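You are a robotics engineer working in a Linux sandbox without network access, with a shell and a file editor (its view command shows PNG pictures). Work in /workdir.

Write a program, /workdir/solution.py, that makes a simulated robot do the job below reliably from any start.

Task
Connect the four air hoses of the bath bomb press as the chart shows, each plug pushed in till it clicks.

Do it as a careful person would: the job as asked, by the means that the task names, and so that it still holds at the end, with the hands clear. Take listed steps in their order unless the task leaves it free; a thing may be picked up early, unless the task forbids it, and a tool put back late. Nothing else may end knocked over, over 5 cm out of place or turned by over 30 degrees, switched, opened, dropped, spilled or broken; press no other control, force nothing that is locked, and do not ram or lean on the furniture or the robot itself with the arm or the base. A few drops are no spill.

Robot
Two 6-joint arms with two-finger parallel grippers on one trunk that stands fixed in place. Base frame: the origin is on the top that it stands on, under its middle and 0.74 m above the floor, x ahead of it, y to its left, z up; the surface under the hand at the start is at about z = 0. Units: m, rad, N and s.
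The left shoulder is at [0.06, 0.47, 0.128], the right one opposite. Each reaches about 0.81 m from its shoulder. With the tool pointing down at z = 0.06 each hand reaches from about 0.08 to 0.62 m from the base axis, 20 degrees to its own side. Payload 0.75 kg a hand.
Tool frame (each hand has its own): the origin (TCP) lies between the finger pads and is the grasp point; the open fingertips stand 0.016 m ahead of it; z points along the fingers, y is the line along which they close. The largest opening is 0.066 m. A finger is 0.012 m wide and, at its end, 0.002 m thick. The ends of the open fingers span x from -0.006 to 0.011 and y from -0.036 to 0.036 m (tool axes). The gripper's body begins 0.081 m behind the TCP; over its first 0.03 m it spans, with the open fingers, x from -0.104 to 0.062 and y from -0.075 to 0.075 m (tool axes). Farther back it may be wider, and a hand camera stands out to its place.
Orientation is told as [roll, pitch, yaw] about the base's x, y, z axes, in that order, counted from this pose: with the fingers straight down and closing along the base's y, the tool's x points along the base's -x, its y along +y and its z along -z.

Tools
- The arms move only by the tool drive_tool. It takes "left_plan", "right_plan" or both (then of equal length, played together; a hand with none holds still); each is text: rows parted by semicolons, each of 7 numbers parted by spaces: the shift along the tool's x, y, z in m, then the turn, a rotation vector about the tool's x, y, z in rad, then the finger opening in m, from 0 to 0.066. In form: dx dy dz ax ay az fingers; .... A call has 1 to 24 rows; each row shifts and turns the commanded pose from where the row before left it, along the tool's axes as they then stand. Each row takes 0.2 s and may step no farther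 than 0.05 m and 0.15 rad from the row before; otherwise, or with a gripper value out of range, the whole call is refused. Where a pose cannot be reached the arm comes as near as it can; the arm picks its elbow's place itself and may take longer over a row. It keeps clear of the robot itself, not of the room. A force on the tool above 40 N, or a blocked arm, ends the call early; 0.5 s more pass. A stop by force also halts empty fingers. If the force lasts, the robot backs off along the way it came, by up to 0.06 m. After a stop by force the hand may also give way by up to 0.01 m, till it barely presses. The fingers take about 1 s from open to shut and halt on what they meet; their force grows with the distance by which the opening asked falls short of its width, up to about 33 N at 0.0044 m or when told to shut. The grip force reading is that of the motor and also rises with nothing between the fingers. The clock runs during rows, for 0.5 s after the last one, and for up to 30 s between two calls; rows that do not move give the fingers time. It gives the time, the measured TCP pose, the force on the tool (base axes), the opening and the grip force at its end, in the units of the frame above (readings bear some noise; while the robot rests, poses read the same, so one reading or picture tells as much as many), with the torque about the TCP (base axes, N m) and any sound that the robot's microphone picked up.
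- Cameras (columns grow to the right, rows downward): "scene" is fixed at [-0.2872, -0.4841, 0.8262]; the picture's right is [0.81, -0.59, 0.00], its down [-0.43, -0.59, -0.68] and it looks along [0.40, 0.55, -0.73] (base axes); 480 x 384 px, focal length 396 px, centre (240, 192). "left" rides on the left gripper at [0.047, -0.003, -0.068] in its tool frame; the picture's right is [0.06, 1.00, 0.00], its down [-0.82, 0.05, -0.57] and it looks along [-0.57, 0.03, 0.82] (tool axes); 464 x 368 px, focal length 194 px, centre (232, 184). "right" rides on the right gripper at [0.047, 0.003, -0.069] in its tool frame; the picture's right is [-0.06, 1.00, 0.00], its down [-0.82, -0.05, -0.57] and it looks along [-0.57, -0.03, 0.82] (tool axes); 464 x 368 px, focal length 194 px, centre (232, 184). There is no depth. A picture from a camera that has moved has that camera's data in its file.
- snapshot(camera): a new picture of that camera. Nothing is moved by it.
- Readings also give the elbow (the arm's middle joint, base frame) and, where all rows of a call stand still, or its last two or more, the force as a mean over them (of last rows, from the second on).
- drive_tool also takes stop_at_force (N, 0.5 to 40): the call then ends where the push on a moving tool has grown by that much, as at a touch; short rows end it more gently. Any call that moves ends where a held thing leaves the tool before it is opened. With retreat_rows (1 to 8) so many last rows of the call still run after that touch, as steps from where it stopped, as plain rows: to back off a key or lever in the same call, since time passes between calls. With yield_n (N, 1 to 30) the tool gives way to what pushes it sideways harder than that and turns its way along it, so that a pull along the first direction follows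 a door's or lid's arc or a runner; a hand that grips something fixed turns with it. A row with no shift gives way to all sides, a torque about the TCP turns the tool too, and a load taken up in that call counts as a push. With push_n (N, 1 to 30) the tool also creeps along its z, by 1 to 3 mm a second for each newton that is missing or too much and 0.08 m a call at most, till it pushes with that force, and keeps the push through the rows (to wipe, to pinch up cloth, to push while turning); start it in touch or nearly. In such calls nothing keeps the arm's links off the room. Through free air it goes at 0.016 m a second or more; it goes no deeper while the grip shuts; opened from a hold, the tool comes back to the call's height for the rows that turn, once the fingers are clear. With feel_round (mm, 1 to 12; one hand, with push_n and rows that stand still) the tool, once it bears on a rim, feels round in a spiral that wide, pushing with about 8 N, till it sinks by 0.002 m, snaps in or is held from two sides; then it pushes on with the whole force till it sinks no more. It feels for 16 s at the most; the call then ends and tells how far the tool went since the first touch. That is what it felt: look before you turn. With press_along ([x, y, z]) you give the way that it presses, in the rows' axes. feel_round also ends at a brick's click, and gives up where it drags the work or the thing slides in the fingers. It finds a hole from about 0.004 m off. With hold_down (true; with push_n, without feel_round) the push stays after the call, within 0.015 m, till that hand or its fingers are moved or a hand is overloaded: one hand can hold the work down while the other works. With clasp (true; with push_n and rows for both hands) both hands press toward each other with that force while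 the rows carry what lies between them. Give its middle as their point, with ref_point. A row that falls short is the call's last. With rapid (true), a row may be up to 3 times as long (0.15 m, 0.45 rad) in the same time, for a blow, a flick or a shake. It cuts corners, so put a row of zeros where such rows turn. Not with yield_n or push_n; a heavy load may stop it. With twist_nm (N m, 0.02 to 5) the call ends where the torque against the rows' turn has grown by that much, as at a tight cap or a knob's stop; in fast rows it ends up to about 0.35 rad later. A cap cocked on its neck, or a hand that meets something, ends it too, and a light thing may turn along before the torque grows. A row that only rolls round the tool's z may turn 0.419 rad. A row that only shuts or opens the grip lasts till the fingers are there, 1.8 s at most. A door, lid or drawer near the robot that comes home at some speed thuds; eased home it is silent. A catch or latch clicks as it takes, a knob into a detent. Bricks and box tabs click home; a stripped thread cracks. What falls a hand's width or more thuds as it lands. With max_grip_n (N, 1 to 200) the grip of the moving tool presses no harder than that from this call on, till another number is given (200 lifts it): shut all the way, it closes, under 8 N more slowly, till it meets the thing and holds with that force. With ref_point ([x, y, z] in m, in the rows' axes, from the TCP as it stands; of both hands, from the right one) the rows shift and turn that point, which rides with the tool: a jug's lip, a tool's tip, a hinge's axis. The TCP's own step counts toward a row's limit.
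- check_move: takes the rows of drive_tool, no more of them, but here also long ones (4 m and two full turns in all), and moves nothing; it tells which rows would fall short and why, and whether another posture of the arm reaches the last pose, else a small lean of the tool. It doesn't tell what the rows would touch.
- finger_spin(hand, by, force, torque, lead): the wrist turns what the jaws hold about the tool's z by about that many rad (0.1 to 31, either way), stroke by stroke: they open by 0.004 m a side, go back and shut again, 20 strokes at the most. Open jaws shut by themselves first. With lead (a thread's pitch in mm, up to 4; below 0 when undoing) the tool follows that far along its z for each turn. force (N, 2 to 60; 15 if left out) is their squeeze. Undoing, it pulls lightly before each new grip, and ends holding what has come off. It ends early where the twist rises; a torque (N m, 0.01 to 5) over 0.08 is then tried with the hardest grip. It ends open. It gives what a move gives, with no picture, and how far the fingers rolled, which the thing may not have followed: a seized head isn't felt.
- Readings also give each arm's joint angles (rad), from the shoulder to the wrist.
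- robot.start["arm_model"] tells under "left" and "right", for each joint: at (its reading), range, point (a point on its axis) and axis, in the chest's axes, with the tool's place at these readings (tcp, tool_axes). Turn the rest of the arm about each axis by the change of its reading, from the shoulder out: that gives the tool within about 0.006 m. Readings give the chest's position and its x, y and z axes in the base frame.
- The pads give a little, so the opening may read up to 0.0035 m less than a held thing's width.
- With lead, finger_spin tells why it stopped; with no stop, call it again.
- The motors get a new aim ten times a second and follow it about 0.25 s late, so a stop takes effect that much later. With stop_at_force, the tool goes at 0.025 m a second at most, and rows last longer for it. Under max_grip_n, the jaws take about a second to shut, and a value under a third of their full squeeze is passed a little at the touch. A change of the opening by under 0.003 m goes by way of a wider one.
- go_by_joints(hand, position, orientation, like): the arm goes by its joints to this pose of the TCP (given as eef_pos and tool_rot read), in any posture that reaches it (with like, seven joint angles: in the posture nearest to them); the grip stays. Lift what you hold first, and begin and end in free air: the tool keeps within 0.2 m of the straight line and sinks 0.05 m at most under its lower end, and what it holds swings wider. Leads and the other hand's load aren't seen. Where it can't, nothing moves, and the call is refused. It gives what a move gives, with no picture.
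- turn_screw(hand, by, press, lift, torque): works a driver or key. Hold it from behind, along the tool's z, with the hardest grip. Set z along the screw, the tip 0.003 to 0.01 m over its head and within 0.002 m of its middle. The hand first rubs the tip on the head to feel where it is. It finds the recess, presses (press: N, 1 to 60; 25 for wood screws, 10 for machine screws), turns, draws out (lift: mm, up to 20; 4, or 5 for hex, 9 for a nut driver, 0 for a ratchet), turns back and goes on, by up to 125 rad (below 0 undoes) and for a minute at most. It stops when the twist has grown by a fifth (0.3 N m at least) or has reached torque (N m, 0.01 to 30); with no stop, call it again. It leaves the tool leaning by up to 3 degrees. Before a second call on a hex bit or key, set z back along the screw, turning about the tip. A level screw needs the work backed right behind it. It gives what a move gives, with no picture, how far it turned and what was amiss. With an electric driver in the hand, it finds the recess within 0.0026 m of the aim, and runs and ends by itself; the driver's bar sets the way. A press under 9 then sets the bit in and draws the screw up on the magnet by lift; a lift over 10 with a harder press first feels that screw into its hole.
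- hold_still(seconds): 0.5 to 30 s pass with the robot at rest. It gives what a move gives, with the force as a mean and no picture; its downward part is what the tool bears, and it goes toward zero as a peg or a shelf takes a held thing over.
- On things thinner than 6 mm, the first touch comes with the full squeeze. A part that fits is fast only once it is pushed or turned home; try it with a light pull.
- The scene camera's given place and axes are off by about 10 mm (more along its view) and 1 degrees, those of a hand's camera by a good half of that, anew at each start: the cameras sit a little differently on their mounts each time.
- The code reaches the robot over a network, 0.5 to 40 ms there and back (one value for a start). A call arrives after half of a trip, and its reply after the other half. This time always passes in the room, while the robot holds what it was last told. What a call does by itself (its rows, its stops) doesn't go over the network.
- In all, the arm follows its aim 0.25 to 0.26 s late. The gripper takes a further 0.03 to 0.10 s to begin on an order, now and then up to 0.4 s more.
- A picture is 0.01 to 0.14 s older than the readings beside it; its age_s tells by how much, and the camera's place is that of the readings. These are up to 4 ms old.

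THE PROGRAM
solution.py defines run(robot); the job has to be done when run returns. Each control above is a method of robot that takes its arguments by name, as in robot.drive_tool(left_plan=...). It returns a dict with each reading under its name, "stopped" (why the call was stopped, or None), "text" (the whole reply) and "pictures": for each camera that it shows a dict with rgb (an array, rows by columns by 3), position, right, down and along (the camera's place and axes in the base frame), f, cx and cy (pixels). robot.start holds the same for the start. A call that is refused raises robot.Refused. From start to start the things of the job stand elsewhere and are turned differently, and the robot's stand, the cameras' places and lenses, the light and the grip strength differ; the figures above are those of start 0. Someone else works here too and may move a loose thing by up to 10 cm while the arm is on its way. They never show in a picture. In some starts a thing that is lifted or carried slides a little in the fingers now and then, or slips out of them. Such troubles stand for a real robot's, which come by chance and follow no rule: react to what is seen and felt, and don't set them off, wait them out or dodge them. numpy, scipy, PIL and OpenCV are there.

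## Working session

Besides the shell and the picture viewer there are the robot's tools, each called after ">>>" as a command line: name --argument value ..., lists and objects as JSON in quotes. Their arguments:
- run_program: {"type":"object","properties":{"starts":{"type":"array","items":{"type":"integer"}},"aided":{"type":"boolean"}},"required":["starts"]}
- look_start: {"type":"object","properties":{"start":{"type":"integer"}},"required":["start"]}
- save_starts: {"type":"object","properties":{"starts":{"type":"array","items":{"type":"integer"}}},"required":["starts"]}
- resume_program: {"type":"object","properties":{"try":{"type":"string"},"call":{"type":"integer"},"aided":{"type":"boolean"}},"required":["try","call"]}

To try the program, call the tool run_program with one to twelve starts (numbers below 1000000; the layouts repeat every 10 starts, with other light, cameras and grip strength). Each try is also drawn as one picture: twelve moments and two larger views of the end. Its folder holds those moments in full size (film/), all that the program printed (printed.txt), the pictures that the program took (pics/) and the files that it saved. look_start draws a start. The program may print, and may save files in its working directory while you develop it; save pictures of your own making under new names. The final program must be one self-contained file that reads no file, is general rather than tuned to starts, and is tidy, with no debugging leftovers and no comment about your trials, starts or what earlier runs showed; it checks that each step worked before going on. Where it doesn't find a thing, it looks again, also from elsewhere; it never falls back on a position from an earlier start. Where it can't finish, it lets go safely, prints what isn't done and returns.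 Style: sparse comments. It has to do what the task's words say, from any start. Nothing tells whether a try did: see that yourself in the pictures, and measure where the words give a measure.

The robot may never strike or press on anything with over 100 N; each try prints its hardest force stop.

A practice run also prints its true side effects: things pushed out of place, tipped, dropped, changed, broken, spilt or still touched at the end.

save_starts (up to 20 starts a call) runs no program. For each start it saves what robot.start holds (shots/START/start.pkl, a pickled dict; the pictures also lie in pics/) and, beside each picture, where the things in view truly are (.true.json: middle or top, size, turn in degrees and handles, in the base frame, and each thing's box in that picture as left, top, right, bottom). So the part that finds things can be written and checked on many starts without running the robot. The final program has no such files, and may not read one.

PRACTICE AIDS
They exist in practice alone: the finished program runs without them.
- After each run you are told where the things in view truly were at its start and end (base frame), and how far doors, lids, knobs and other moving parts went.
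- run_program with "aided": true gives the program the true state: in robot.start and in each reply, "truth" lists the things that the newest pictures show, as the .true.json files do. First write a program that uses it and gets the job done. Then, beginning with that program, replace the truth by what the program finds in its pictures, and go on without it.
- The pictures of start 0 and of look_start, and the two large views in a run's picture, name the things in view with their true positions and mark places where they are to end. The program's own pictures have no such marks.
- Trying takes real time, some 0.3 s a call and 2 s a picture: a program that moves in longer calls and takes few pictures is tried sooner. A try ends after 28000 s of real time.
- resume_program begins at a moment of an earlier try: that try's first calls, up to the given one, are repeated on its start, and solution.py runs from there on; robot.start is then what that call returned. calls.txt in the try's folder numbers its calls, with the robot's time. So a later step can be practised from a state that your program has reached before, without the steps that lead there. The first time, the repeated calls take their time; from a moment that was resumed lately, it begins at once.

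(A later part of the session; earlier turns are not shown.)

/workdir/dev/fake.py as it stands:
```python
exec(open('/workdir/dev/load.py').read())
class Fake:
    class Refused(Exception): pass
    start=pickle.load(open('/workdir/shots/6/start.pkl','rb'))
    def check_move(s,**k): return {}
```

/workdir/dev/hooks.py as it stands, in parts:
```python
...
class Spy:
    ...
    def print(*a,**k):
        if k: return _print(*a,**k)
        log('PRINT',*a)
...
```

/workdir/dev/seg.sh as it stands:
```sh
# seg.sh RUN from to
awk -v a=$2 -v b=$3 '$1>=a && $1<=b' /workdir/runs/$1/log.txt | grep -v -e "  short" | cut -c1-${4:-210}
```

View /workdir/dev/a.png

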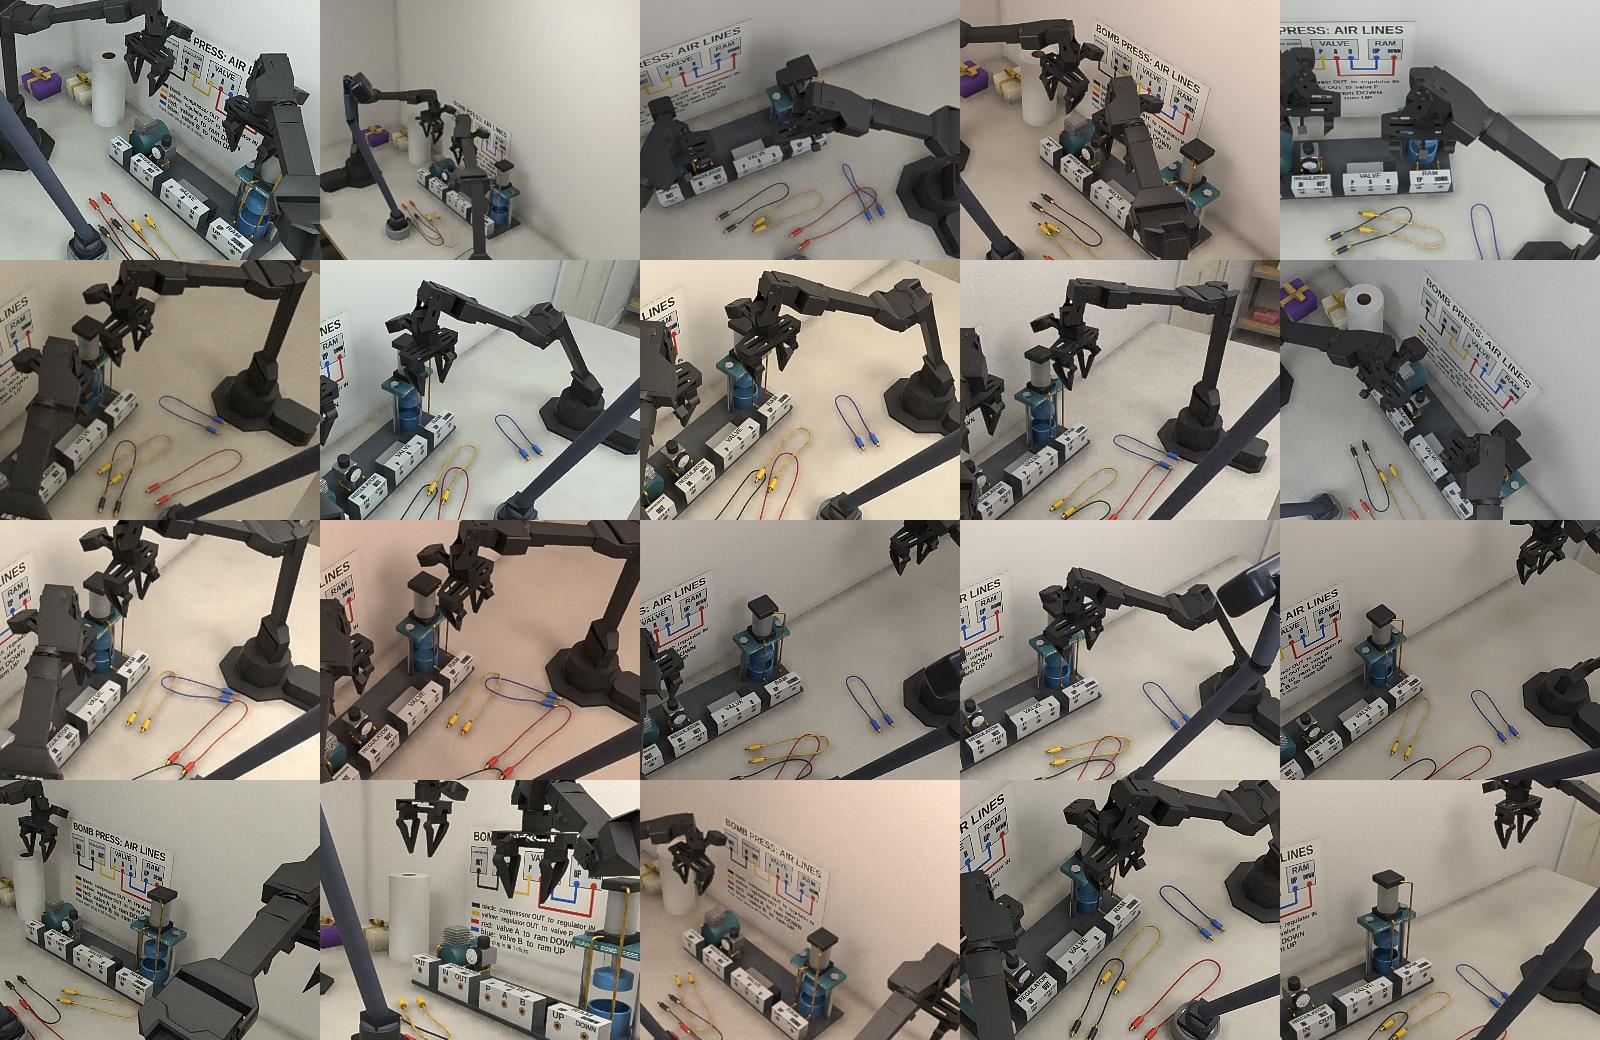

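>>> run_program --starts '[30,31,32,33,34,35,36,37,38,39]' --aided false

```text
start 30: the program ran to its end; ended at 640 s after 544 calls; force stops 0; side effects: none; picture: runs/022_start30/film.png
truly, at the start (base frame, m): black air hose middle [0.102, -0.077, 0.005]; black hose plug middle [0.119, 0.042, 0.007], turned 0.0 degrees; yellow air hose middle [0.154, -0.113, 0.004]; yellow hose plug middle [0.157, 0.004, 0.007], turned -8.0 degrees; yellow hose plug middle [0.196, -0.002, 0.007], turned -8.0 degrees; red air hose middle [0.119, -0.015, 0.004]; red hose plug middle [0.15, 0.132, 0.007], turned -2.0 degrees; blue air hose middle [0.155, -0.278, 0.003]; blue hose plug middle [0.055, -0.313, 0.008], turned 102.0 degrees; blue hose plug middle [0.049, -0.272, 0.007], turned 98.0 degrees; bath bomb press middle [0.355, 0.013, 0.144], turned -89.0 degrees; kitchen roll middle [0.384, 0.44, 0.115], turned 110.0 degrees
truly, at the end (base frame, m): black air hose middle [0.211, 0.126, 0.039]; black hose plug middle [0.249, 0.236, 0.045], turned 93.0 degrees; black hose plug middle [0.251, 0.146, 0.045], turned -88.0 degrees; yellow air hose middle [0.17, 0.02, 0.024]; yellow hose plug middle [0.253, 0.096, 0.045], turned 92.0 degrees; yellow hose plug middle [0.253, 0.017, 0.045], turned -86.0 degrees; red air hose middle [0.216, -0.045, 0.036]; red hose plug middle [0.255, -0.028, 0.045], turned 90.0 degrees; red hose plug middle [0.259, -0.208, 0.045], turned -92.0 degrees; blue air hose middle [0.162, -0.13, 0.021]; blue hose plug middle [0.256, -0.073, 0.046], turned -91.0 degrees; blue hose plug middle [0.258, -0.154, 0.045], turned -88.0 degrees; kitchen roll middle [0.384, 0.44, 0.115], turned 110.0 degrees; box lid middle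 [0.394, 0.59, 0.057], turned -95.0 degrees; gift box middle [0.394, 0.59, 0.029], turned -95.0 degrees; box lid middle [0.284, 0.72, 0.057], turned -86.0 degrees
seated 8 cpu 33

start 31: the program ran to its end; ended at 522 s after 400 calls; force stops 0; side effects: none; picture: runs/022_start31/film.png
truly, at the start (base frame, m): black air hose middle [0.225, 0.006, 0.003]; black hose plug middle [0.183, 0.12, 0.007], turned 10.0 degrees; black hose plug middle [0.225, 0.125, 0.007], turned 9.0 degrees; yellow air hose middle [0.17, -0.077, 0.003]; yellow hose plug middle [0.151, 0.042, 0.007], turned 1.0 degrees; yellow hose plug middle [0.171, 0.035, 0.007], turned 13.0 degrees; red air hose middle [0.104, -0.199, 0.005]; red hose plug middle [0.062, -0.056, 0.007], turned 11.0 degrees; red hose plug middle [0.102, -0.049, 0.007], turned 11.0 degrees; blue air hose middle [0.163, -0.266, 0.014]; blue hose plug middle [0.066, -0.299, 0.007], turned 91.0 degrees; blue hose plug middle [0.066, -0.26, 0.008], turned 88.0 degrees; bath bomb press middle [0.398, 0.017, 0.144], turned -90.0 degrees; kitchen roll middle [0.434, 0.44, 0.115], turned 110.0 degrees
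truly, at the end (base frame, m): black air hose middle [0.19, 0.172, 0.019]; black hose plug middle [0.297, 0.242, 0.045], turned -90.0 degrees; black hose plug middle [0.298, 0.152, 0.045], turned -89.0 degrees; yellow air hose middle [0.192, 0.035, 0.021]; yellow hose plug middle [0.297, 0.102, 0.045], turned -89.0 degrees; yellow hose plug middle [0.298, 0.022, 0.045], turned -90.0 degrees; red air hose middle [0.165, -0.114, 0.015]; red hose plug middle [0.298, -0.023, 0.045], turned -92.0 degrees; red hose plug middle [0.298, -0.203, 0.045], turned -91.0 degrees; blue air hose middle [0.208, -0.107, 0.024]; blue hose plug middle [0.298, -0.068, 0.045], turned 90.0 degrees; blue hose plug middle [0.298, -0.148, 0.045], turned 88.0 degrees; kitchen roll middle [0.434, 0.44, 0.115], turned 110.0 degrees; box lid middle [0.444, 0.59, 0.057], turned -95.0 degrees; gift box middle [0.444, 0.59, 0.029], turned -95.0 degrees; box lid middle [0.334, 0.72, 0.057], turned -86.0 degrees
seated 8 cpu 28

start 32: the program ran to its end; ended at 533 s after 443 calls; force stops 0; side effects: none; picture: runs/022_start32/film.png
truly, at the start (base frame, m): black air hose middle [0.211, -0.057, 0.003]; black hose plug middle [0.145, 0.042, 0.007], turned 26.0 degrees; black hose plug middle [0.181, 0.06, 0.007], turned 26.0 degrees; yellow air hose middle [0.192, -0.133, 0.005]; yellow hose plug middle [0.199, -0.016, 0.007], turned -8.0 degrees; yellow hose plug middle [0.241, -0.024, 0.007], turned -8.0 degrees; red air hose middle [0.035, -0.191, 0.003]; blue air hose middle [0.195, -0.323, 0.003]; bath bomb press middle [0.38, 0.011, 0.144], turned -88.0 degrees; kitchen roll middle [0.434, 0.39, 0.115], turned 110.0 degrees
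truly, at the end (base frame, m): black air hose middle [0.18, 0.146, 0.016]; black hose plug middle [0.272, 0.233, 0.045], turned -88.0 degrees; black hose plug middle [0.275, 0.143, 0.045], turned -87.0 degrees; yellow air hose middle [0.166, 0.044, 0.022]; yellow hose plug middle [0.278, 0.093, 0.045], turned -88.0 degrees; yellow hose plug middle [0.28, 0.013, 0.045], turned -88.0 degrees; red air hose middle [0.147, -0.121, 0.015]; red hose plug middle [0.282, -0.032, 0.045], turned 95.0 degrees; red hose plug middle [0.287, -0.212, 0.045], turned -86.0 degrees; blue air hose middle [0.188, -0.124, 0.021]; blue hose plug middle [0.283, -0.077, 0.045], turned -88.0 degrees; blue hose plug middle [0.286, -0.157, 0.045], turned -89.0 degrees; kitchen roll middle [0.434, 0.39, 0.115], turned 110.0 degrees; gift box middle [0.444, 0.54, 0.029], turned -95.0 degrees; box lid middle [0.334, 0.67, 0.057], turned -86.0 degrees; gift box middle [0.334, 0.67, 0.029], turned -86.0 degrees
seated 8 cpu 27

start 33: the program ran to its end; ended at 661 s after 513 calls; force stops 0; side effects: none; picture: runs/022_start33/film.png
truly, at the start (base frame, m): black air hose middle [0.207, 0.107, 0.003]; black hose plug middle [0.162, 0.221, 0.007], turned 11.0 degrees; black hose plug middle [0.202, 0.226, 0.007], turned 12.0 degrees; yellow air hose middle [0.222, -0.08, 0.007]; yellow hose plug middle [0.177, 0.033, 0.008], turned 20.0 degrees; yellow hose plug middle [0.219, 0.034, 0.009], turned 1.0 degrees; red air hose middle [0.159, 0.028, 0.003]; red hose plug middle [0.072, 0.148, 0.007], turned 32.0 degrees; red hose plug middle [0.106, 0.169, 0.007], turned 32.0 degrees; blue air hose middle [0.183, -0.297, 0.003]; blue hose plug middle [0.102, -0.228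, 0.007], turned 63.0 degrees; bath bomb press middle [0.379, 0.07, 0.144], turned -86.0 degrees; kitchen roll middle [0.434, 0.49, 0.115], turned 110.0 degrees; box lid middle [0.444, 0.64, 0.057], turned -95.0 degrees; gift box middle [0.444, 0.64, 0.029], turned -95.0 degrees
truly, at the end (base frame, m): black air hose middle [0.182, 0.185, 0.018]; black hose plug middle [0.262, 0.287, 0.045], turned -85.0 degrees; black hose plug middle [0.269, 0.197, 0.045], turned -83.0 degrees; yellow air hose middle [0.181, 0.063, 0.021]; yellow hose plug middle [0.273, 0.147, 0.045], turned -85.0 degrees; yellow hose plug middle [0.279, 0.067, 0.045], turned -85.0 degrees; red air hose middle [0.201, -0.138, 0.024]; red hose plug middle [0.283, 0.022, 0.045], turned -78.0 degrees; red hose plug middle [0.296, -0.157, 0.045], turned 93.0 degrees; blue air hose middle [0.194, -0.083, 0.022]; blue hose plug middle [0.286, -0.022, 0.045], turned -86.0 degrees; blue hose plug middle [0.292, -0.102, 0.045], turned -86.0 degrees; kitchen roll middle [0.434, 0.49, 0.115], turned 110.0 degrees; bath bomb press middle [0.379, 0.07, 0.144], turned -86.0 degrees; box lid middle [0.444, 0.64, 0.057], turned -95.0 degrees; gift box middle [0.444, 0.64, 0.029], turned -95.0 degrees
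seated 8 cpu 31

start 34: the program ran to its end; ended at 475 s after 366 calls; force stops 0; side effects: none; picture: runs/022_start34/film.png
truly, at the start (base frame, m): black air hose middle [0.165, -0.017, 0.003]; black hose plug middle [0.176, 0.103, 0.007], turned -13.0 degrees; black hose plug middle [0.215, 0.093, 0.007], turned -14.0 degrees; yellow air hose middle [0.203, -0.132, 0.003]; yellow hose plug middle [0.201, -0.015, 0.008], turned 1.0 degrees; yellow hose plug middle [0.238, -0.019, 0.007], turned -7.0 degrees; red air hose middle [0.085, -0.204, 0.003]; red hose plug middle [0.064, -0.056, 0.007], turned 1.0 degrees; red hose plug middle [0.104, -0.055, 0.007], turned 1.0 degrees; blue air hose middle [0.184, -0.337, 0.004]; blue hose plug middle [0.079, -0.356, 0.007], turned 90.0 degrees; blue hose plug middle [0.081, -0.307, 0.008], turned 85.0 degrees; bath bomb press middle [0.407, -0.022, 0.144], turned -94.0 degrees; kitchen roll middle [0.434, 0.39, 0.115], turned 110.0 degrees
truly, at the end (base frame, m): black air hose middle [0.207, 0.152, 0.021]; black hose plug middle [0.321, 0.209, 0.045], turned -93.0 degrees; black hose plug middle [0.316, 0.119, 0.045], turned -94.0 degrees; yellow air hose middle [0.198, 0.024, 0.022]; yellow hose plug middle [0.313, 0.069, 0.045], turned -94.0 degrees; yellow hose plug middle [0.308, -0.011, 0.045], turned -93.0 degrees; red air hose middle [0.171, -0.136, 0.015]; red hose plug middle [0.305, -0.056, 0.045], turned -90.0 degrees; red hose plug middle [0.293, -0.235, 0.045], turned -67.0 degrees; blue air hose middle [0.205, -0.15, 0.029]; blue hose plug middle [0.302, -0.101, 0.045], turned 89.0 degrees; blue hose plug middle [0.298, -0.18, 0.045], turned -93.0 degrees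; kitchen roll middle [0.434, 0.39, 0.115], turned 110.0 degrees; box lid middle [0.444, 0.54, 0.057], turned -95.0 degrees; gift box middle [0.444, 0.54, 0.029], turned -95.0 degrees; bath bomb press middle [0.407, -0.022, 0.144], turned -94.0 degrees
seated 8 cpu 22

start 35: the program ran to its end; ended at 690 s after 566 calls; force stops 0; side effects: none; picture: runs/022_start35/film.png
truly, at the start (base frame, m): black air hose middle [0.11, 0.0, 0.003]; black hose plug middle [0.152, 0.114, 0.007], turned -29.0 degrees; black hose plug middle [0.186, 0.094, 0.007], turned -29.0 degrees; yellow air hose middle [0.242, -0.235, 0.004]; yellow hose plug middle [0.207, -0.122, 0.007], turned 9.0 degrees; yellow hose plug middle [0.247, -0.116, 0.007], turned 9.0 degrees; red air hose middle [0.061, -0.227, 0.003]; red hose plug middle [0.059, -0.079, 0.011], turned 0.0 degrees; red hose plug middle [0.102, -0.082, 0.008], turned -7.0 degrees; blue air hose middle [0.189, -0.301, 0.004]; blue hose plug middle [0.093, -0.349, 0.007], turned 108.0 degrees; blue hose plug middle [0.088, -0.318, 0.007], turned 115.0 degrees; bath bomb press middle [0.387, -0.033, 0.144], turned -89.0 degrees; kitchen roll middle [0.434, 0.39, 0.115], turned 110.0 degrees
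truly, at the end (base frame, m): black air hose middle [0.17, 0.129, 0.02]; black hose plug middle [0.281, 0.189, 0.045], turned -88.0 degrees; black hose plug middle [0.284, 0.1, 0.045], turned -86.0 degrees; yellow air hose middle [0.184, -0.02, 0.023]; yellow hose plug middle [0.285, 0.049, 0.045], turned -88.0 degrees; yellow hose plug middle [0.287, -0.031, 0.045], turned -87.0 degrees; red air hose middle [0.151, -0.166, 0.015]; red hose plug middle [0.288, -0.075, 0.045], turned -89.0 degrees; red hose plug middle [0.292, -0.255, 0.045], turned -88.0 degrees; blue air hose middle [0.259, -0.118, 0.041]; blue hose plug middle [0.289, -0.12, 0.045], turned 93.0 degrees; blue hose plug middle [0.292, -0.2, 0.045], turned 91.0 degrees; kitchen roll middle [0.434, 0.39, 0.115], turned 110.0 degrees; box lid middle [0.444, 0.54, 0.057], turned -95.0 degrees; bath bomb press middle [0.387, -0.033, 0.144], turned -89.0 degrees
seated 8 cpu 34

start 36: the program ran to its end; ended at 516 s after 399 calls; force stops 0; side effects: none; picture: runs/022_start36/film.png
truly, at the start (base frame, m): black air hose middle [0.139, 0.051, 0.005]; black hose plug middle [0.155, 0.169, 0.007], turned -15.0 degrees; black hose plug middle [0.193, 0.159, 0.007], turned -15.0 degrees; yellow air hose middle [0.175, -0.038, 0.006]; yellow hose plug middle [0.204, 0.076, 0.007], turned -22.0 degrees; yellow hose plug middle [0.241, 0.061, 0.007], turned -22.0 degrees; red air hose middle [0.134, 0.01, 0.004]; red hose plug middle [0.063, 0.142, 0.007], turned 22.0 degrees; red hose plug middle [0.101, 0.156, 0.007], turned 21.0 degrees; blue air hose middle [0.197, -0.298, 0.003]; blue hose plug middle [0.091, -0.296, 0.007], turned 80.0 degrees; blue hose plug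 middle [0.1, -0.254, 0.007], turned 78.0 degrees; kitchen roll middle [0.434, 0.49, 0.115], turned 110.0 degrees; bath bomb press middle [0.411, 0.084, 0.144], turned -93.0 degrees
truly, at the end (base frame, m): black air hose middle [0.241, 0.211, 0.021]; black hose plug middle [0.319, 0.225, 0.045], turned -91.0 degrees; yellow air hose middle [0.246, 0.076, 0.02]; yellow hose plug middle [0.315, 0.175, 0.045], turned -93.0 degrees; yellow hose plug middle [0.31, 0.095, 0.045], turned -92.0 degrees; red air hose middle [0.271, -0.044, 0.022]; red hose plug middle [0.309, 0.049, 0.045], turned -89.0 degrees; red hose plug middle [0.297, -0.129, 0.045], turned -94.0 degrees; blue air hose middle [0.208, -0.048, 0.021]; blue hose plug middle [0.306, 0.005, 0.045], turned -93.0 degrees; blue hose plug middle [0.301, -0.075, 0.045], turned -94.0 degrees; kitchen roll middle [0.434, 0.49, 0.115], turned 110.0 degrees; bath bomb press middle [0.411, 0.084, 0.144], turned -93.0 degrees; box lid middle [0.444, 0.64, 0.057], turned -95.0 degrees; gift box middle [0.444, 0.64, 0.029], turned -95.0 degrees
seated 8 cpu 24

start 37: the program ran to its end; ended at 600 s after 476 calls; force stops 0; side effects: none; picture: runs/022_start37/film.png
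truly, at the start (base frame, m): black air hose middle [0.141, 0.065, 0.003]; black hose plug middle [0.129, 0.185, 0.007], turned -3.0 degrees; black hose plug middle [0.169, 0.183, 0.007], turned -3.0 degrees; yellow air hose middle [0.275, -0.07, 0.003]; yellow hose plug middle [0.2, 0.021, 0.007], turned 31.0 degrees; yellow hose plug middle [0.235, 0.041, 0.007], turned 30.0 degrees; red air hose middle [0.078, -0.059, 0.003]; red hose plug middle [0.071, 0.089, 0.007], turned -2.0 degrees; red hose plug middle [0.11, 0.087, 0.007], turned -2.0 degrees; blue air hose middle [0.168, -0.274, 0.003]; blue hose plug middle [0.062, -0.273, 0.007], turned 81.0 degrees; blue hose plug middle [0.071, -0.231, 0.007], turned 79.0 degrees; kitchen roll middle [0.434, 0.49, 0.115], turned 110.0 degrees; bath bomb press middle [0.412, 0.104, 0.144], turned -87.0 degrees
truly, at the end (base frame, m): black air hose middle [0.192, 0.255, 0.021]; black hose plug middle [0.299, 0.323, 0.045], turned -86.0 degrees; black hose plug middle [0.305, 0.233, 0.045], turned -87.0 degrees; yellow air hose middle [0.206, 0.111, 0.021]; yellow hose plug middle [0.307, 0.183, 0.045], turned -86.0 degrees; yellow hose plug middle [0.313, 0.103, 0.045], turned -86.0 degrees; red air hose middle [0.182, -0.044, 0.016]; red hose plug middle [0.315, 0.058, 0.045], turned -87.0 degrees; red hose plug middle [0.326, -0.121, 0.045], turned -84.0 degrees; blue air hose middle [0.222, -0.04, 0.023]; blue hose plug middle [0.317, 0.014, 0.046], turned -88.0 degrees; blue hose plug middle [0.322, -0.066, 0.045], turned -86.0 degrees; kitchen roll middle [0.434, 0.49, 0.115], turned 110.0 degrees; bath bomb press middle [0.412, 0.104, 0.144], turned -87.0 degrees; box lid middle [0.444, 0.64, 0.057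], turned -95.0 degrees; gift box middle [0.444, 0.64, 0.029], turned -95.0 degrees
seated 8 cpu 29

start 38: the program ran to its end; ended at 541 s after 411 calls; force stops 0; side effects: none; picture: runs/022_start38/film.png
truly, at the start (base frame, m): black air hose middle [0.132, 0.041, 0.003]; black hose plug middle [0.105, 0.158, 0.007], turned 5.0 degrees; black hose plug middle [0.144, 0.161, 0.007], turned 5.0 degrees; yellow air hose middle [0.168, 0.09, 0.007]; yellow hose plug middle [0.197, 0.206, 0.007], turned -26.0 degrees; yellow hose plug middle [0.233, 0.188, 0.007], turned -26.0 degrees; red air hose middle [0.082, -0.092, 0.003]; red hose plug middle [0.059, 0.056, 0.007], turned 1.0 degrees; red hose plug middle [0.099, 0.057, 0.007], turned 1.0 degrees; blue air hose middle [0.156, -0.276, 0.003]; blue hose plug middle [0.055, -0.257, 0.007], turned 73.0 degrees; blue hose plug middle [0.057, -0.241, 0.007], turned 78.0 degrees; bath bomb press middle [0.38, 0.046, 0.144], turned -92.0 degrees; kitchen roll middle [0.434, 0.49, 0.115], turned 110.0 degrees
truly, at the end (base frame, m): black air hose middle [0.173, 0.218, 0.021]; black hose plug middle [0.287, 0.273, 0.045], turned -91.0 degrees; black hose plug middle [0.283, 0.183, 0.045], turned -91.0 degrees; yellow air hose middle [0.173, 0.075, 0.021]; yellow hose plug middle [0.283, 0.133, 0.045], turned -92.0 degrees; yellow hose plug middle [0.28, 0.054, 0.045], turned -91.0 degrees; red air hose middle [0.138, -0.078, 0.016]; red hose plug middle [0.279, 0.009, 0.045], turned 92.0 degrees; red hose plug middle [0.273, -0.171, 0.045], turned -92.0 degrees; blue air hose middle [0.178, -0.084, 0.022]; blue hose plug middle [0.277, -0.036, 0.046], turned -93.0 degrees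; blue hose plug middle [0.275, -0.116, 0.045], turned -92.0 degrees; kitchen roll middle [0.434, 0.49, 0.115], turned 110.0 degrees; bath bomb press middle [0.38, 0.046, 0.144], turned -92.0 degrees; box lid middle [0.444, 0.64, 0.057], turned -95.0 degrees; gift box middle [0.444, 0.64, 0.029], turned -95.0 degrees
seated 8 cpu 24

start 39: the program ran to its end; ended at 630 s after 488 calls; force stops 0; side effects: none; picture: runs/022_start39/film.png
truly, at the start (base frame, m): black air hose middle [0.213, 0.048, 0.005]; black hose plug middle [0.163, 0.157, 0.007], turned 15.0 degrees; black hose plug middle [0.201, 0.167, 0.007], turned 15.0 degrees; yellow air hose middle [0.214, -0.094, 0.003]; yellow hose plug middle [0.187, 0.021, 0.007], turned 5.0 degrees; yellow hose plug middle [0.227, 0.024, 0.007], turned 4.0 degrees; red air hose middle [0.064, -0.074, 0.003]; red hose plug middle [0.064, 0.074, 0.007], turned -5.0 degrees; red hose plug middle [0.104, 0.071, 0.007], turned -5.0 degrees; blue air hose middle [0.208, -0.285, 0.003]; blue hose plug middle [0.102, -0.284, 0.007], turned 81.0 degrees; blue hose plug middle [0.11, -0.242, 0.007], turned 79.0 degrees; kitchen roll middle [0.434, 0.49, 0.115], turned 110.0 degrees; bath bomb press middle [0.371, 0.067, 0.144], turned -92.0 degrees; box lid middle [0.444, 0.64, 0.057], turned -95.0 degrees; gift box middle [0.444, 0.64, 0.029], turned -95.0 degrees
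truly, at the end (base frame, m): black air hose middle [0.17, 0.233, 0.019]; yellow air hose middle [0.167, 0.092, 0.02]; yellow hose plug middle [0.274, 0.156, 0.045], turned -92.0 degrees; yellow hose plug middle [0.272, 0.076, 0.045], turned -92.0 degrees; red air hose middle [0.164, -0.117, 0.015]; red hose plug middle [0.27, 0.031, 0.045], turned -93.0 degrees; red hose plug middle [0.263, -0.148, 0.045], turned -91.0 degrees; blue air hose middle [0.187, -0.049, 0.024]; blue hose plug middle [0.268, -0.014, 0.046], turned -95.0 degrees; blue hose plug middle [0.265, -0.094, 0.045], turned -92.0 degrees; kitchen roll middle [0.434, 0.49, 0.115], turned 110.0 degrees; bath bomb press middle [0.371, 0.067, 0.144], turned -92.0 degrees
seated 8 cpu 29
```

```bash
cd /workdir; python3 dev/sum.py 022; cat runs/022_start30/printed.txt | head; python3 - <<'E'
import cv2,numpy as np,glob
im=cv2.imread('/workdir/runs/022_start30/film.png');print(im.shape)
E
```

```text
022_start30  | 34 bla L(118,39,90)s20>1 ok | 89 bla none [LAY ASIDE] HOSEl | 175 bla L(98,106,150)s20>0 ok | 212 yel L(192,105,68)s-30>2 PUSHFAIL [yellow plug for regulator OUT: the plug sits badly in the fingers] EMPTY2 | 271 yel L(242,52,30)s-30>3 ok | 312 yel L(196,96,38)s10>2 ok | 346 red [DRAW OUT] HOSEr PICKFAIL(0.0301) | 359 red R(116,213,135)s-30>7 ok | 401 red R(96,88,128)s-20>4 ok | 442 blu R(45,-274,-173)s-10>6 ok | 480 blu R(51,-315,-165)s20>5 ok 

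022_start31  | 35 bla L(222,126,98)s0>1 ok | 64 bla L(168,162,90)s0>0 ok | 97 yel L(146,40,90)s-20>2 PICKFAIL(0.0356) | 113 yel none [LAY ASIDE] HOSEl | 154 yel L(236,54,75)s0>3 ok | 189 yel L(141,44,112)s-30>2 ok | 222 red R(98,-51,98)s0>7 ok | 258 red R(57,-58,98)s20>4 ok | 300 blu R(118,-100,105)s0>6 ok | 339 blu R(51,-136,128)s10>5 ok 

022_start32  | 35 bla L(188,60,112)s-20>1 ok | 69 bla L(144,48,98)s-20>0 ok | 103 yel L(231,30,90)s-10>3 ok | 136 yel R(147,93,82)s30>2 ok [yellow stuck: the arm fell short] | 171 red R(111,-62,68)s-10>7 ok | 205 red none [LAY ASIDE] HOSEl | 275 red R(150,-38,60)s0>4 ok | 313 blu R(93,-310,-173)s10>6 ok | 353 blu none [LAY ASIDE] HOSEr | 382 blu R(122,-288,-120)s-20>5 ok 

022_start33  | 35 bla L(200,230,98)s-10>1 ok | 69 bla L(160,222,82)s0>0 ok | 101 yel L(159,126,112)s-30>3 ok | 139 yel L(148,48,105)s-30>2 ok | 177 red [DRAW OUT] HOSEr | 205 red [DRAW OUT] HOSEr | 234 red R(198,-54,120)s0>4 ok | 272 red none [LAY ASIDE] | 299 red [red stuck: out of reach] [red stuck: out of reach] [red stuck: out of reach] [red stuck: out of reach] [blue stuck: out of reach] | 315 blu R(105,-225,150)s0>6 ok | 357 blu R(74,-266,-165)s0>5 ok EMPTY7 | 424 red [DRAW OUT] HOSEr | 455 red R(256,-234,98)s0>7 ok 

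022_start34  | 35 bla L(216,93,75)s-10>1 ok | 69 bla L(176,110,60)s0>0 ok | 102 yel R(243,-20,82)s-10>3 ok | 136 yel L(214,36,45)s-10>2 ok | 171 red R(106,-57,90)s-20>7 ok | 202 red R(66,-56,90)s20>4 ok | 241 blu R(110,-190,112)s0>6 ok | 272 blu none [LAY ASIDE] HOSEr | 308 blu R(138,-303,-142)s-20>5 ok 

022_start35  | 35 bla L(180,94,60)s0>1 ok | 68 bla L(146,118,45)s0>0 ok | 102 yel R(243,-118,98)s-20>3 ok | 138 yel R(196,-123,90)s-10>2 PUSHFAIL ok | 192 red R(94,-86,82)s-20>7 ok | 226 red R(54,-81,82)s10>4 ok | 260 blu [DRAW OUT] HOSEr | 321 blu [DRAW OUT] HOSEl PICKFAIL(0.0296) | 366 blu [DRAW OUT] HOSEl PICKFAIL(0.0296) | 409 blu [DRAW OUT] HOSEl | 469 blu R(134,-10,-112)s-10>6 ok | 506 blu R(142,-75,-150)s0>5 ok 

022_start36  | 35 bla L(196,156,75)s0>1 ok | 66 bla L(154,174,60)s0>0 ok | 97 yel L(249,60,45)s-10>3 ok | 135 yel L(246,112,38)s0>2 ok | 167 red [DRAW OUT] HOSEr | 228 red L(243,78,98)s0>4 ok | 265 red R(228,66,105)s-10>7 ok | 302 blu R(100,-255,165)s-10>6 ok | 342 blu R(82,-300,-135)s0>5 ok 

022_start37  | 35 bla L(172,184,90)s0>1 ok | 66 bla L(130,189,82)s0>0 ok | 99 yel L(242,44,120)s-20>3 ok | 140 yel L(183,42,98)s-10>2 ok | 178 red R(114,87,90)s-10>7 ok | 216 red R(74,87,90)s-20>4 PICKFAIL(0.0347) [red stuck: the arm fell short] | 250 red R(74,88,90)s-20>4 PICKFAIL(0.0347) | 282 red none [LAY ASIDE] | 338 red L(108,126,90)s-10>4 ok | 372 blu R(80,-231,172)s0>6 ok | 413 blu R(69,-274,-150)s0>5 ok 

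022_start38  | 35 bla L(148,160,90)s-10>1 ok | 69 bla L(105,159,90)s-20>0 ok | 104 yel [DRAW OUT] HOSEr | 127 yel L(214,63,75)s0>3 ok | 169 yel L(158,75,60)s-10>2 ok | 213 red [DRAW OUT] HOSEr | 235 red R(117,-57,90)s-20>7 ok | 274 red R(81,-63,98)s-10>4 ok | 309 blu R(57,-232,165)s-10>6 ok | 349 blu R(48,-264,-165)s0>5 ok 

022_start39  | 35 bla L(206,168,105)s-10>1 ok | 66 bla L(135,204,82)s0>0 ok | 96 yel L(231,22,98)s-30>3 ok | 135 yel L(207,84,23)s-20>2 ok | 173 red [DRAW OUT] HOSEr | 203 red R(176,-48,112)s0>7 ok | 241 red R(86,-54,120)s-10>4 PUSHFAIL PUSHFAIL ok | 313 blu [DRAW OUT] HOSEr | 341 blu R(222,-291,112)s-10>6 ok | 379 blu none [LAY ASIDE] HOSEr | 406 blu R(129,-279,-52)s20>5 [blue plug for valve B: row 7 (right hand): the held thing left the tool] EMPTY5 | 429 blu R(90,-246,-83)s10>5 ok 

seated 8 cpu 33
(1000, 1280, 3)
```

View /workdir/runs/022_start30/film.png

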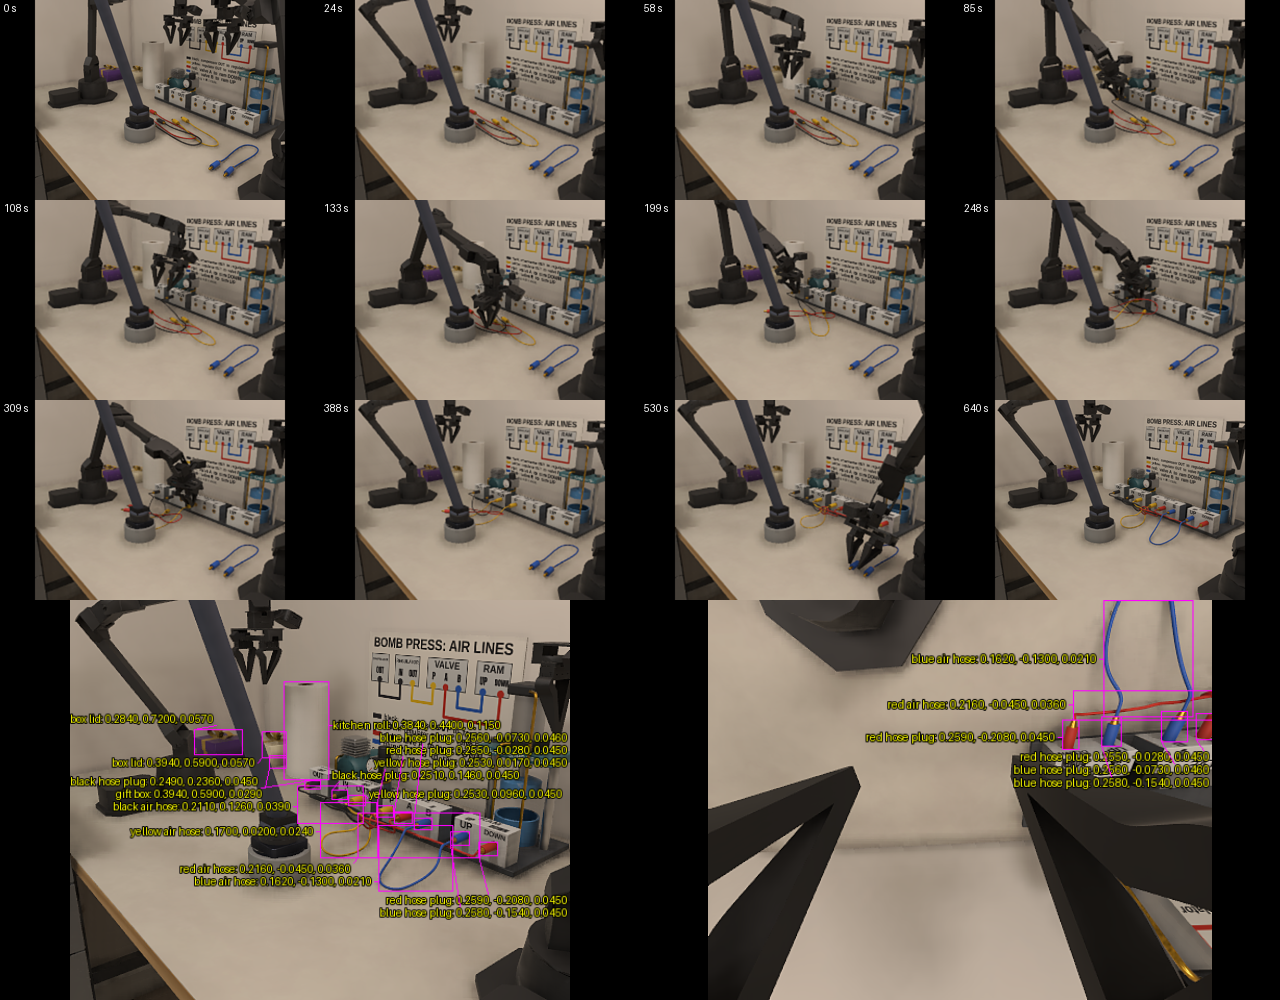

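```bash
cd /workdir; cat dev/pickshots.py; python3 dev/pickshots.py 022_start30:85:90 022_start30:170:176 022_start30:210:213 022_start30:340:360 022_start30:400:402 022_start30:440:443 022_start30:515:545; bash dev/seg.sh 022_start33 272 316 | cut -c1-200
```

```text
exec(open('/workdir/dev/show.py').read().split("if __name__")[0])
ims=[]
for a in sys.argv[1:]:
    run,lo,hi=a.split(':')
    D=pickle.load(open(f'/workdir/runs/{run}/shots.pkl','rb'))
    for i,d in enumerate(D):
        if int(lo)<=int(d['tag'].split()[0])<=int(hi): ims.append(draw(dict(d,tag=f"{run[-2:]} #{i} {d['tag']}",P=None),1,(0,0,464,368)))
print(len(ims));mont(ims[:16],'/workdir/dev/a.png',4)
19
272 find #53 red ['1.00(244.5 -96.0 7.4 y120 p0.0)'] []
275   pinned None 23 (244.5 -96.0 7.4 y120 p0.0)
275 choose None
275 LAY ASIDE
282 take left (244.5 -96.0 7.4 y120 p0.0) 180 25 plug 1.0
284   fit #56 (243.4 -97.5 5.7 y122 p-2.4) 0.91 []
284   room 0.29 [-6.  0.] 29.3
286     creep [ 0.6  2.8 -3.1  0.6  0.1  0.4] [ 0.6  0.  -0.4]
287   fit #57 (243.2 -97.0 6.6 y122 p-3.2) 0.92 []
289     creep [-1.   2.6 -4.5  0.8  0.4  0.2] [-0.7  3.5 -2.8]
290   fit #58 (243.1 -96.7 7.1 y122 p-2.3) 0.89 []
291     creep [ 0.9 -0.7 -0.  -0.2  0.1  0.2] [0.3 0.3 5.1]
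292 pick (x10.0 y-0.0 z10.4 tilt-22.8 yaw-0.0) 0.0135 [-2.8  4.1  3.3]
293     guarded 38 407.3 [[1.1, 2.0, 2.9]]
294     creep [ 0.1  0.1 -0.4 -0.2 -0.   0.1] [ 0.8 -2.8  4. ]
294 set down (190.9 -140.0 20.8 y-55 p25.0) 0.0135
299 find #59 red ['1.00(192.0 -135.0 7.4 y128 p0.0)'] []
299 PRINT red stuck: out of reach
299 PRINT red stuck: out of reach
299 PRINT red stuck: out of reach
299 PRINT red stuck: out of reach
299 PRINT blue stuck: out of reach
315 find #64 blue ['1.00(105.0 -225.0 7.4 y150 p0.0)', '1.00(84.0 -264.0 7.4 y150 p0.0)'] []
```

View /workdir/dev/a.png

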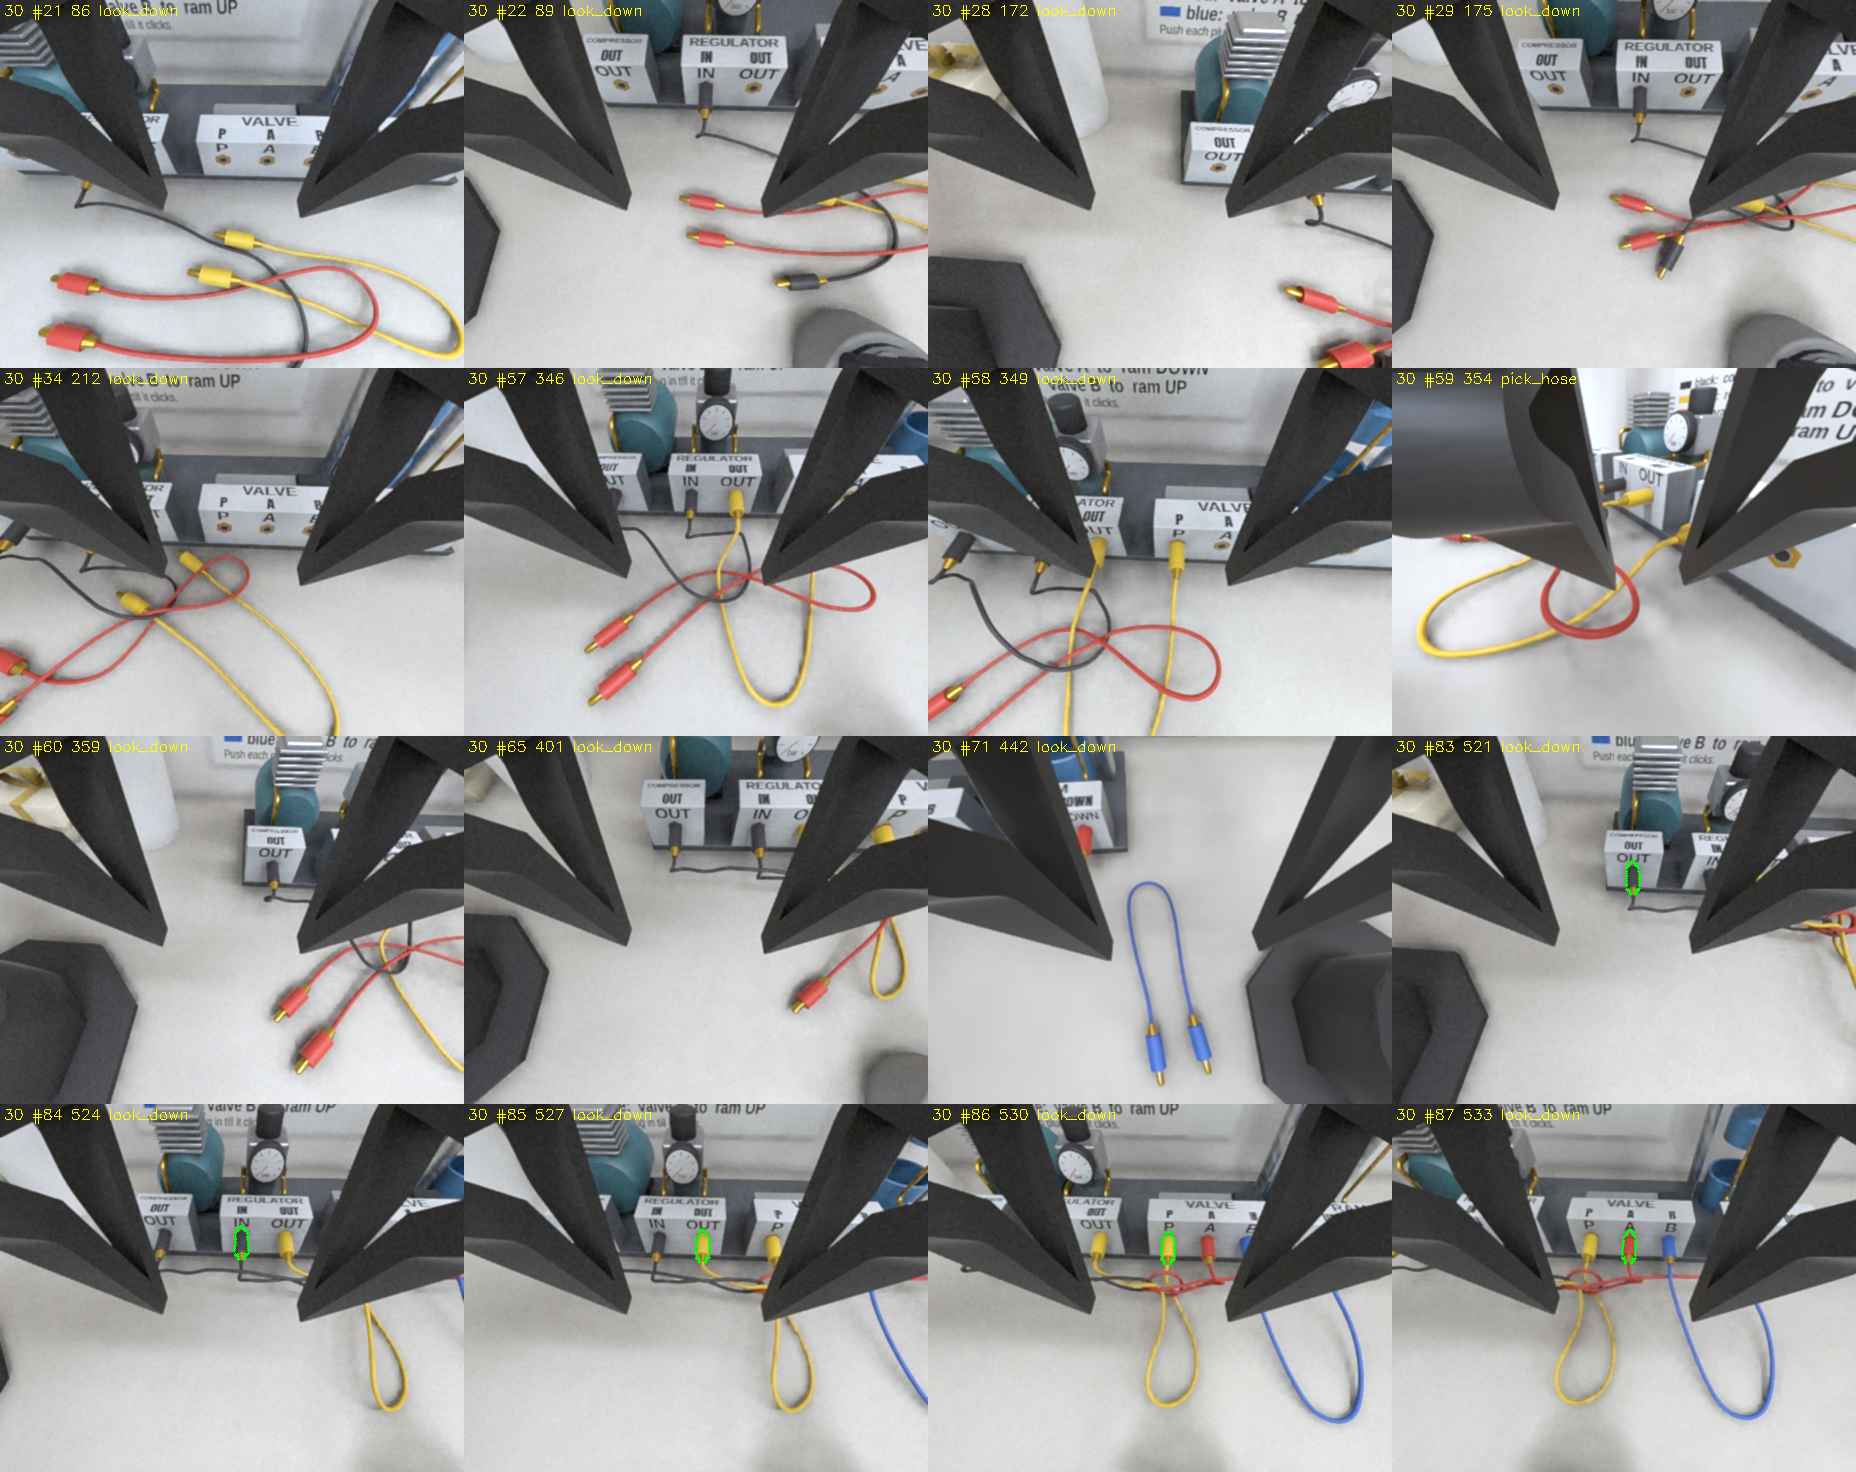

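```bash
cd /workdir; sed -n 293,316p runs/022_start33/calls.txt | cut -c1-110; cat dev/t.py | head -30; python3 - <<'E'
import pickle,numpy as np
np.set_printoptions(precision=2,suppress=True,linewidth=200)
D=pickle.load(open('/workdir/runs/022_start33/data.pkl','rb'))
S=pickle.load(open('/workdir/runs/022_start33/shots.pkl','rb'))
for s in S[58:62]: print(s['tag'],s['hand'],s['q'],s['tool'][:3,3])
for i,d in enumerate(D):
    if abs(d[3]-S[58]['q']).max()<1e-6: k=i
for d in D[k:k+14]: print(d)
E
```

```text
293 407.3 s drive_tool
294 408.6 s drive_tool
295 409.9 s drive_tool
296 411.1 s drive_tool
297 411.1 s check_move
298 414.3 s drive_tool
299 414.3 s snapshot
300 414.6 s check_move
301 415.6 s drive_tool
302 415.6 s snapshot
303 415.7 s check_move
304 417.1 s drive_tool
305 417.1 s snapshot
306 421.1 s drive_tool
307 421.1 s check_move
308 423.7 s drive_tool
309 423.7 s snapshot
310 423.8 s check_move
311 425.8 s drive_tool
312 425.8 s snapshot
313 425.9 s check_move
314 427.7 s drive_tool
315 427.7 s snapshot
316 427.9 s check_move
exec(open('/workdir/dev/fake.py').read())
def reshot(d):
    s=Shot.__new__(Shot);s.rgb=d['rgb'].astype(np.float32);s.grey=s.rgb.mean(2);s.size=np.array(s.grey.shape[::-1]);s.focal=d['focal'];s.centre=d['centre'];s.gap=d['gap']
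    class A: mount=d['mount']
    s.arm=A;s.camera=lambda:d['cam'];s.tool=lambda:d['tool'];s.clutter=clutter(s);s.hide_fingers();return s
290 pick_plug left [ 1.28  0.71  1.24 -0.11  0.78  0.38] [ 0.24 -0.1   0.02]
299 look_down left [1.3  0.92 0.42 0.13 1.82 1.37] [ 0.19 -0.08  0.13]
302 look_down left [1.3  0.85 0.56 0.13 1.75 1.37] [ 0.19 -0.07  0.14]
305 look_down left [1.26 0.5  1.15 0.13 1.5  1.3 ] [ 0.19 -0.    0.14]
('left', 'creep', array([ 1.28,  0.7 ,  1.23, -0.11,  0.77,  0.37]), array([ 1.28,  0.71,  1.24, -0.11,  0.78,  0.38]), array([-0.7,  3.5, -2.8]))
('left', 'creep', array([ 1.28,  0.73,  1.25, -0.12,  0.75,  0.38]), array([ 1.28,  0.72,  1.25, -0.11,  0.75,  0.38]), array([0.3, 0.3, 5.1]))
('left', 'grip', array([ 1.28,  0.73,  1.25, -0.12,  0.74,  0.39]), array([ 1.28,  0.72,  1.24, -0.12,  0.75,  0.38]), array([-2.8,  4.1,  3.3]))
('left', 'follow', array([ 1.41,  0.81,  1.02, -0.19,  0.92,  0.6 ]), array([ 1.41,  0.81,  1.01, -0.19,  0.92,  0.59]), array([1.1, 2. , 2.9]))
('left', 'creep', array([ 1.42,  0.84,  1.04, -0.2 ,  0.89,  0.61]), array([ 1.41,  0.82,  1.03, -0.2 ,  0.89,  0.61]), array([ 0.8, -2.8,  4. ]))
('left', 'grip', array([ 1.42,  0.83,  1.04, -0.2 ,  0.89,  0.61]), array([ 1.41,  0.82,  1.04, -0.2 ,  0.88,  0.61]), array([ 1.5, -4.1,  2.8]))
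('left', 'follow', array([ 1.43,  0.71,  1.08, -0.2 ,  0.96,  0.61]), array([ 1.42,  0.72,  1.09, -0.2 ,  0.95,  0.61]), array([  2.6, -15.7,  -1.8]))
('left', 'follow', array([1.3 , 0.88, 0.47, 0.13, 1.8 , 1.37]), array([1.3 , 0.92, 0.42, 0.13, 1.82, 1.37]), array([  4. , -18.9,   2.4]))
('left', 'follow', array([1.3 , 0.84, 0.55, 0.13, 1.76, 1.36]), array([1.3 , 0.85, 0.56, 0.13, 1.75, 1.37]), array([  3.2, -14.8,   1.1]))
('left', 'follow', array([1.26, 0.5 , 1.16, 0.13, 1.5 , 1.3 ]), array([1.26, 0.5 , 1.15, 0.13, 1.5 , 1.3 ]), array([  4. , -14.2,   1.4]))
('left', 'follow', array([ 0.62, -0.6 ,  1.97,  0.04,  1.76,  0.67]), array([ 0.57, -0.62,  1.98,  0.07,  1.76,  0.63]), array([ 3.3, -3.5,  3.4]))
('right', 'follow', array([1.16, 0.03, 1.84, 0.03, 1.32, 1.1 ]), array([1.14, 0.02, 1.85, 0.03, 1.32, 1.08]), array([-2.7, -7.8, -2.5]))
('right', 'follow', array([1.27, 0.52, 1.18, 0.31, 1.58, 1.21]), array([1.27, 0.51, 1.19, 0.3 , 1.58, 1.21]), array([ -3.5, -13.2,  -2.6]))
('right', 'follow', array([1.14, 0.05, 1.86, 0.3 , 1.42, 1.01]), array([1.14, 0.06, 1.85, 0.3 , 1.42, 1.02]), array([2.8, 8.7, 0.6]))
```

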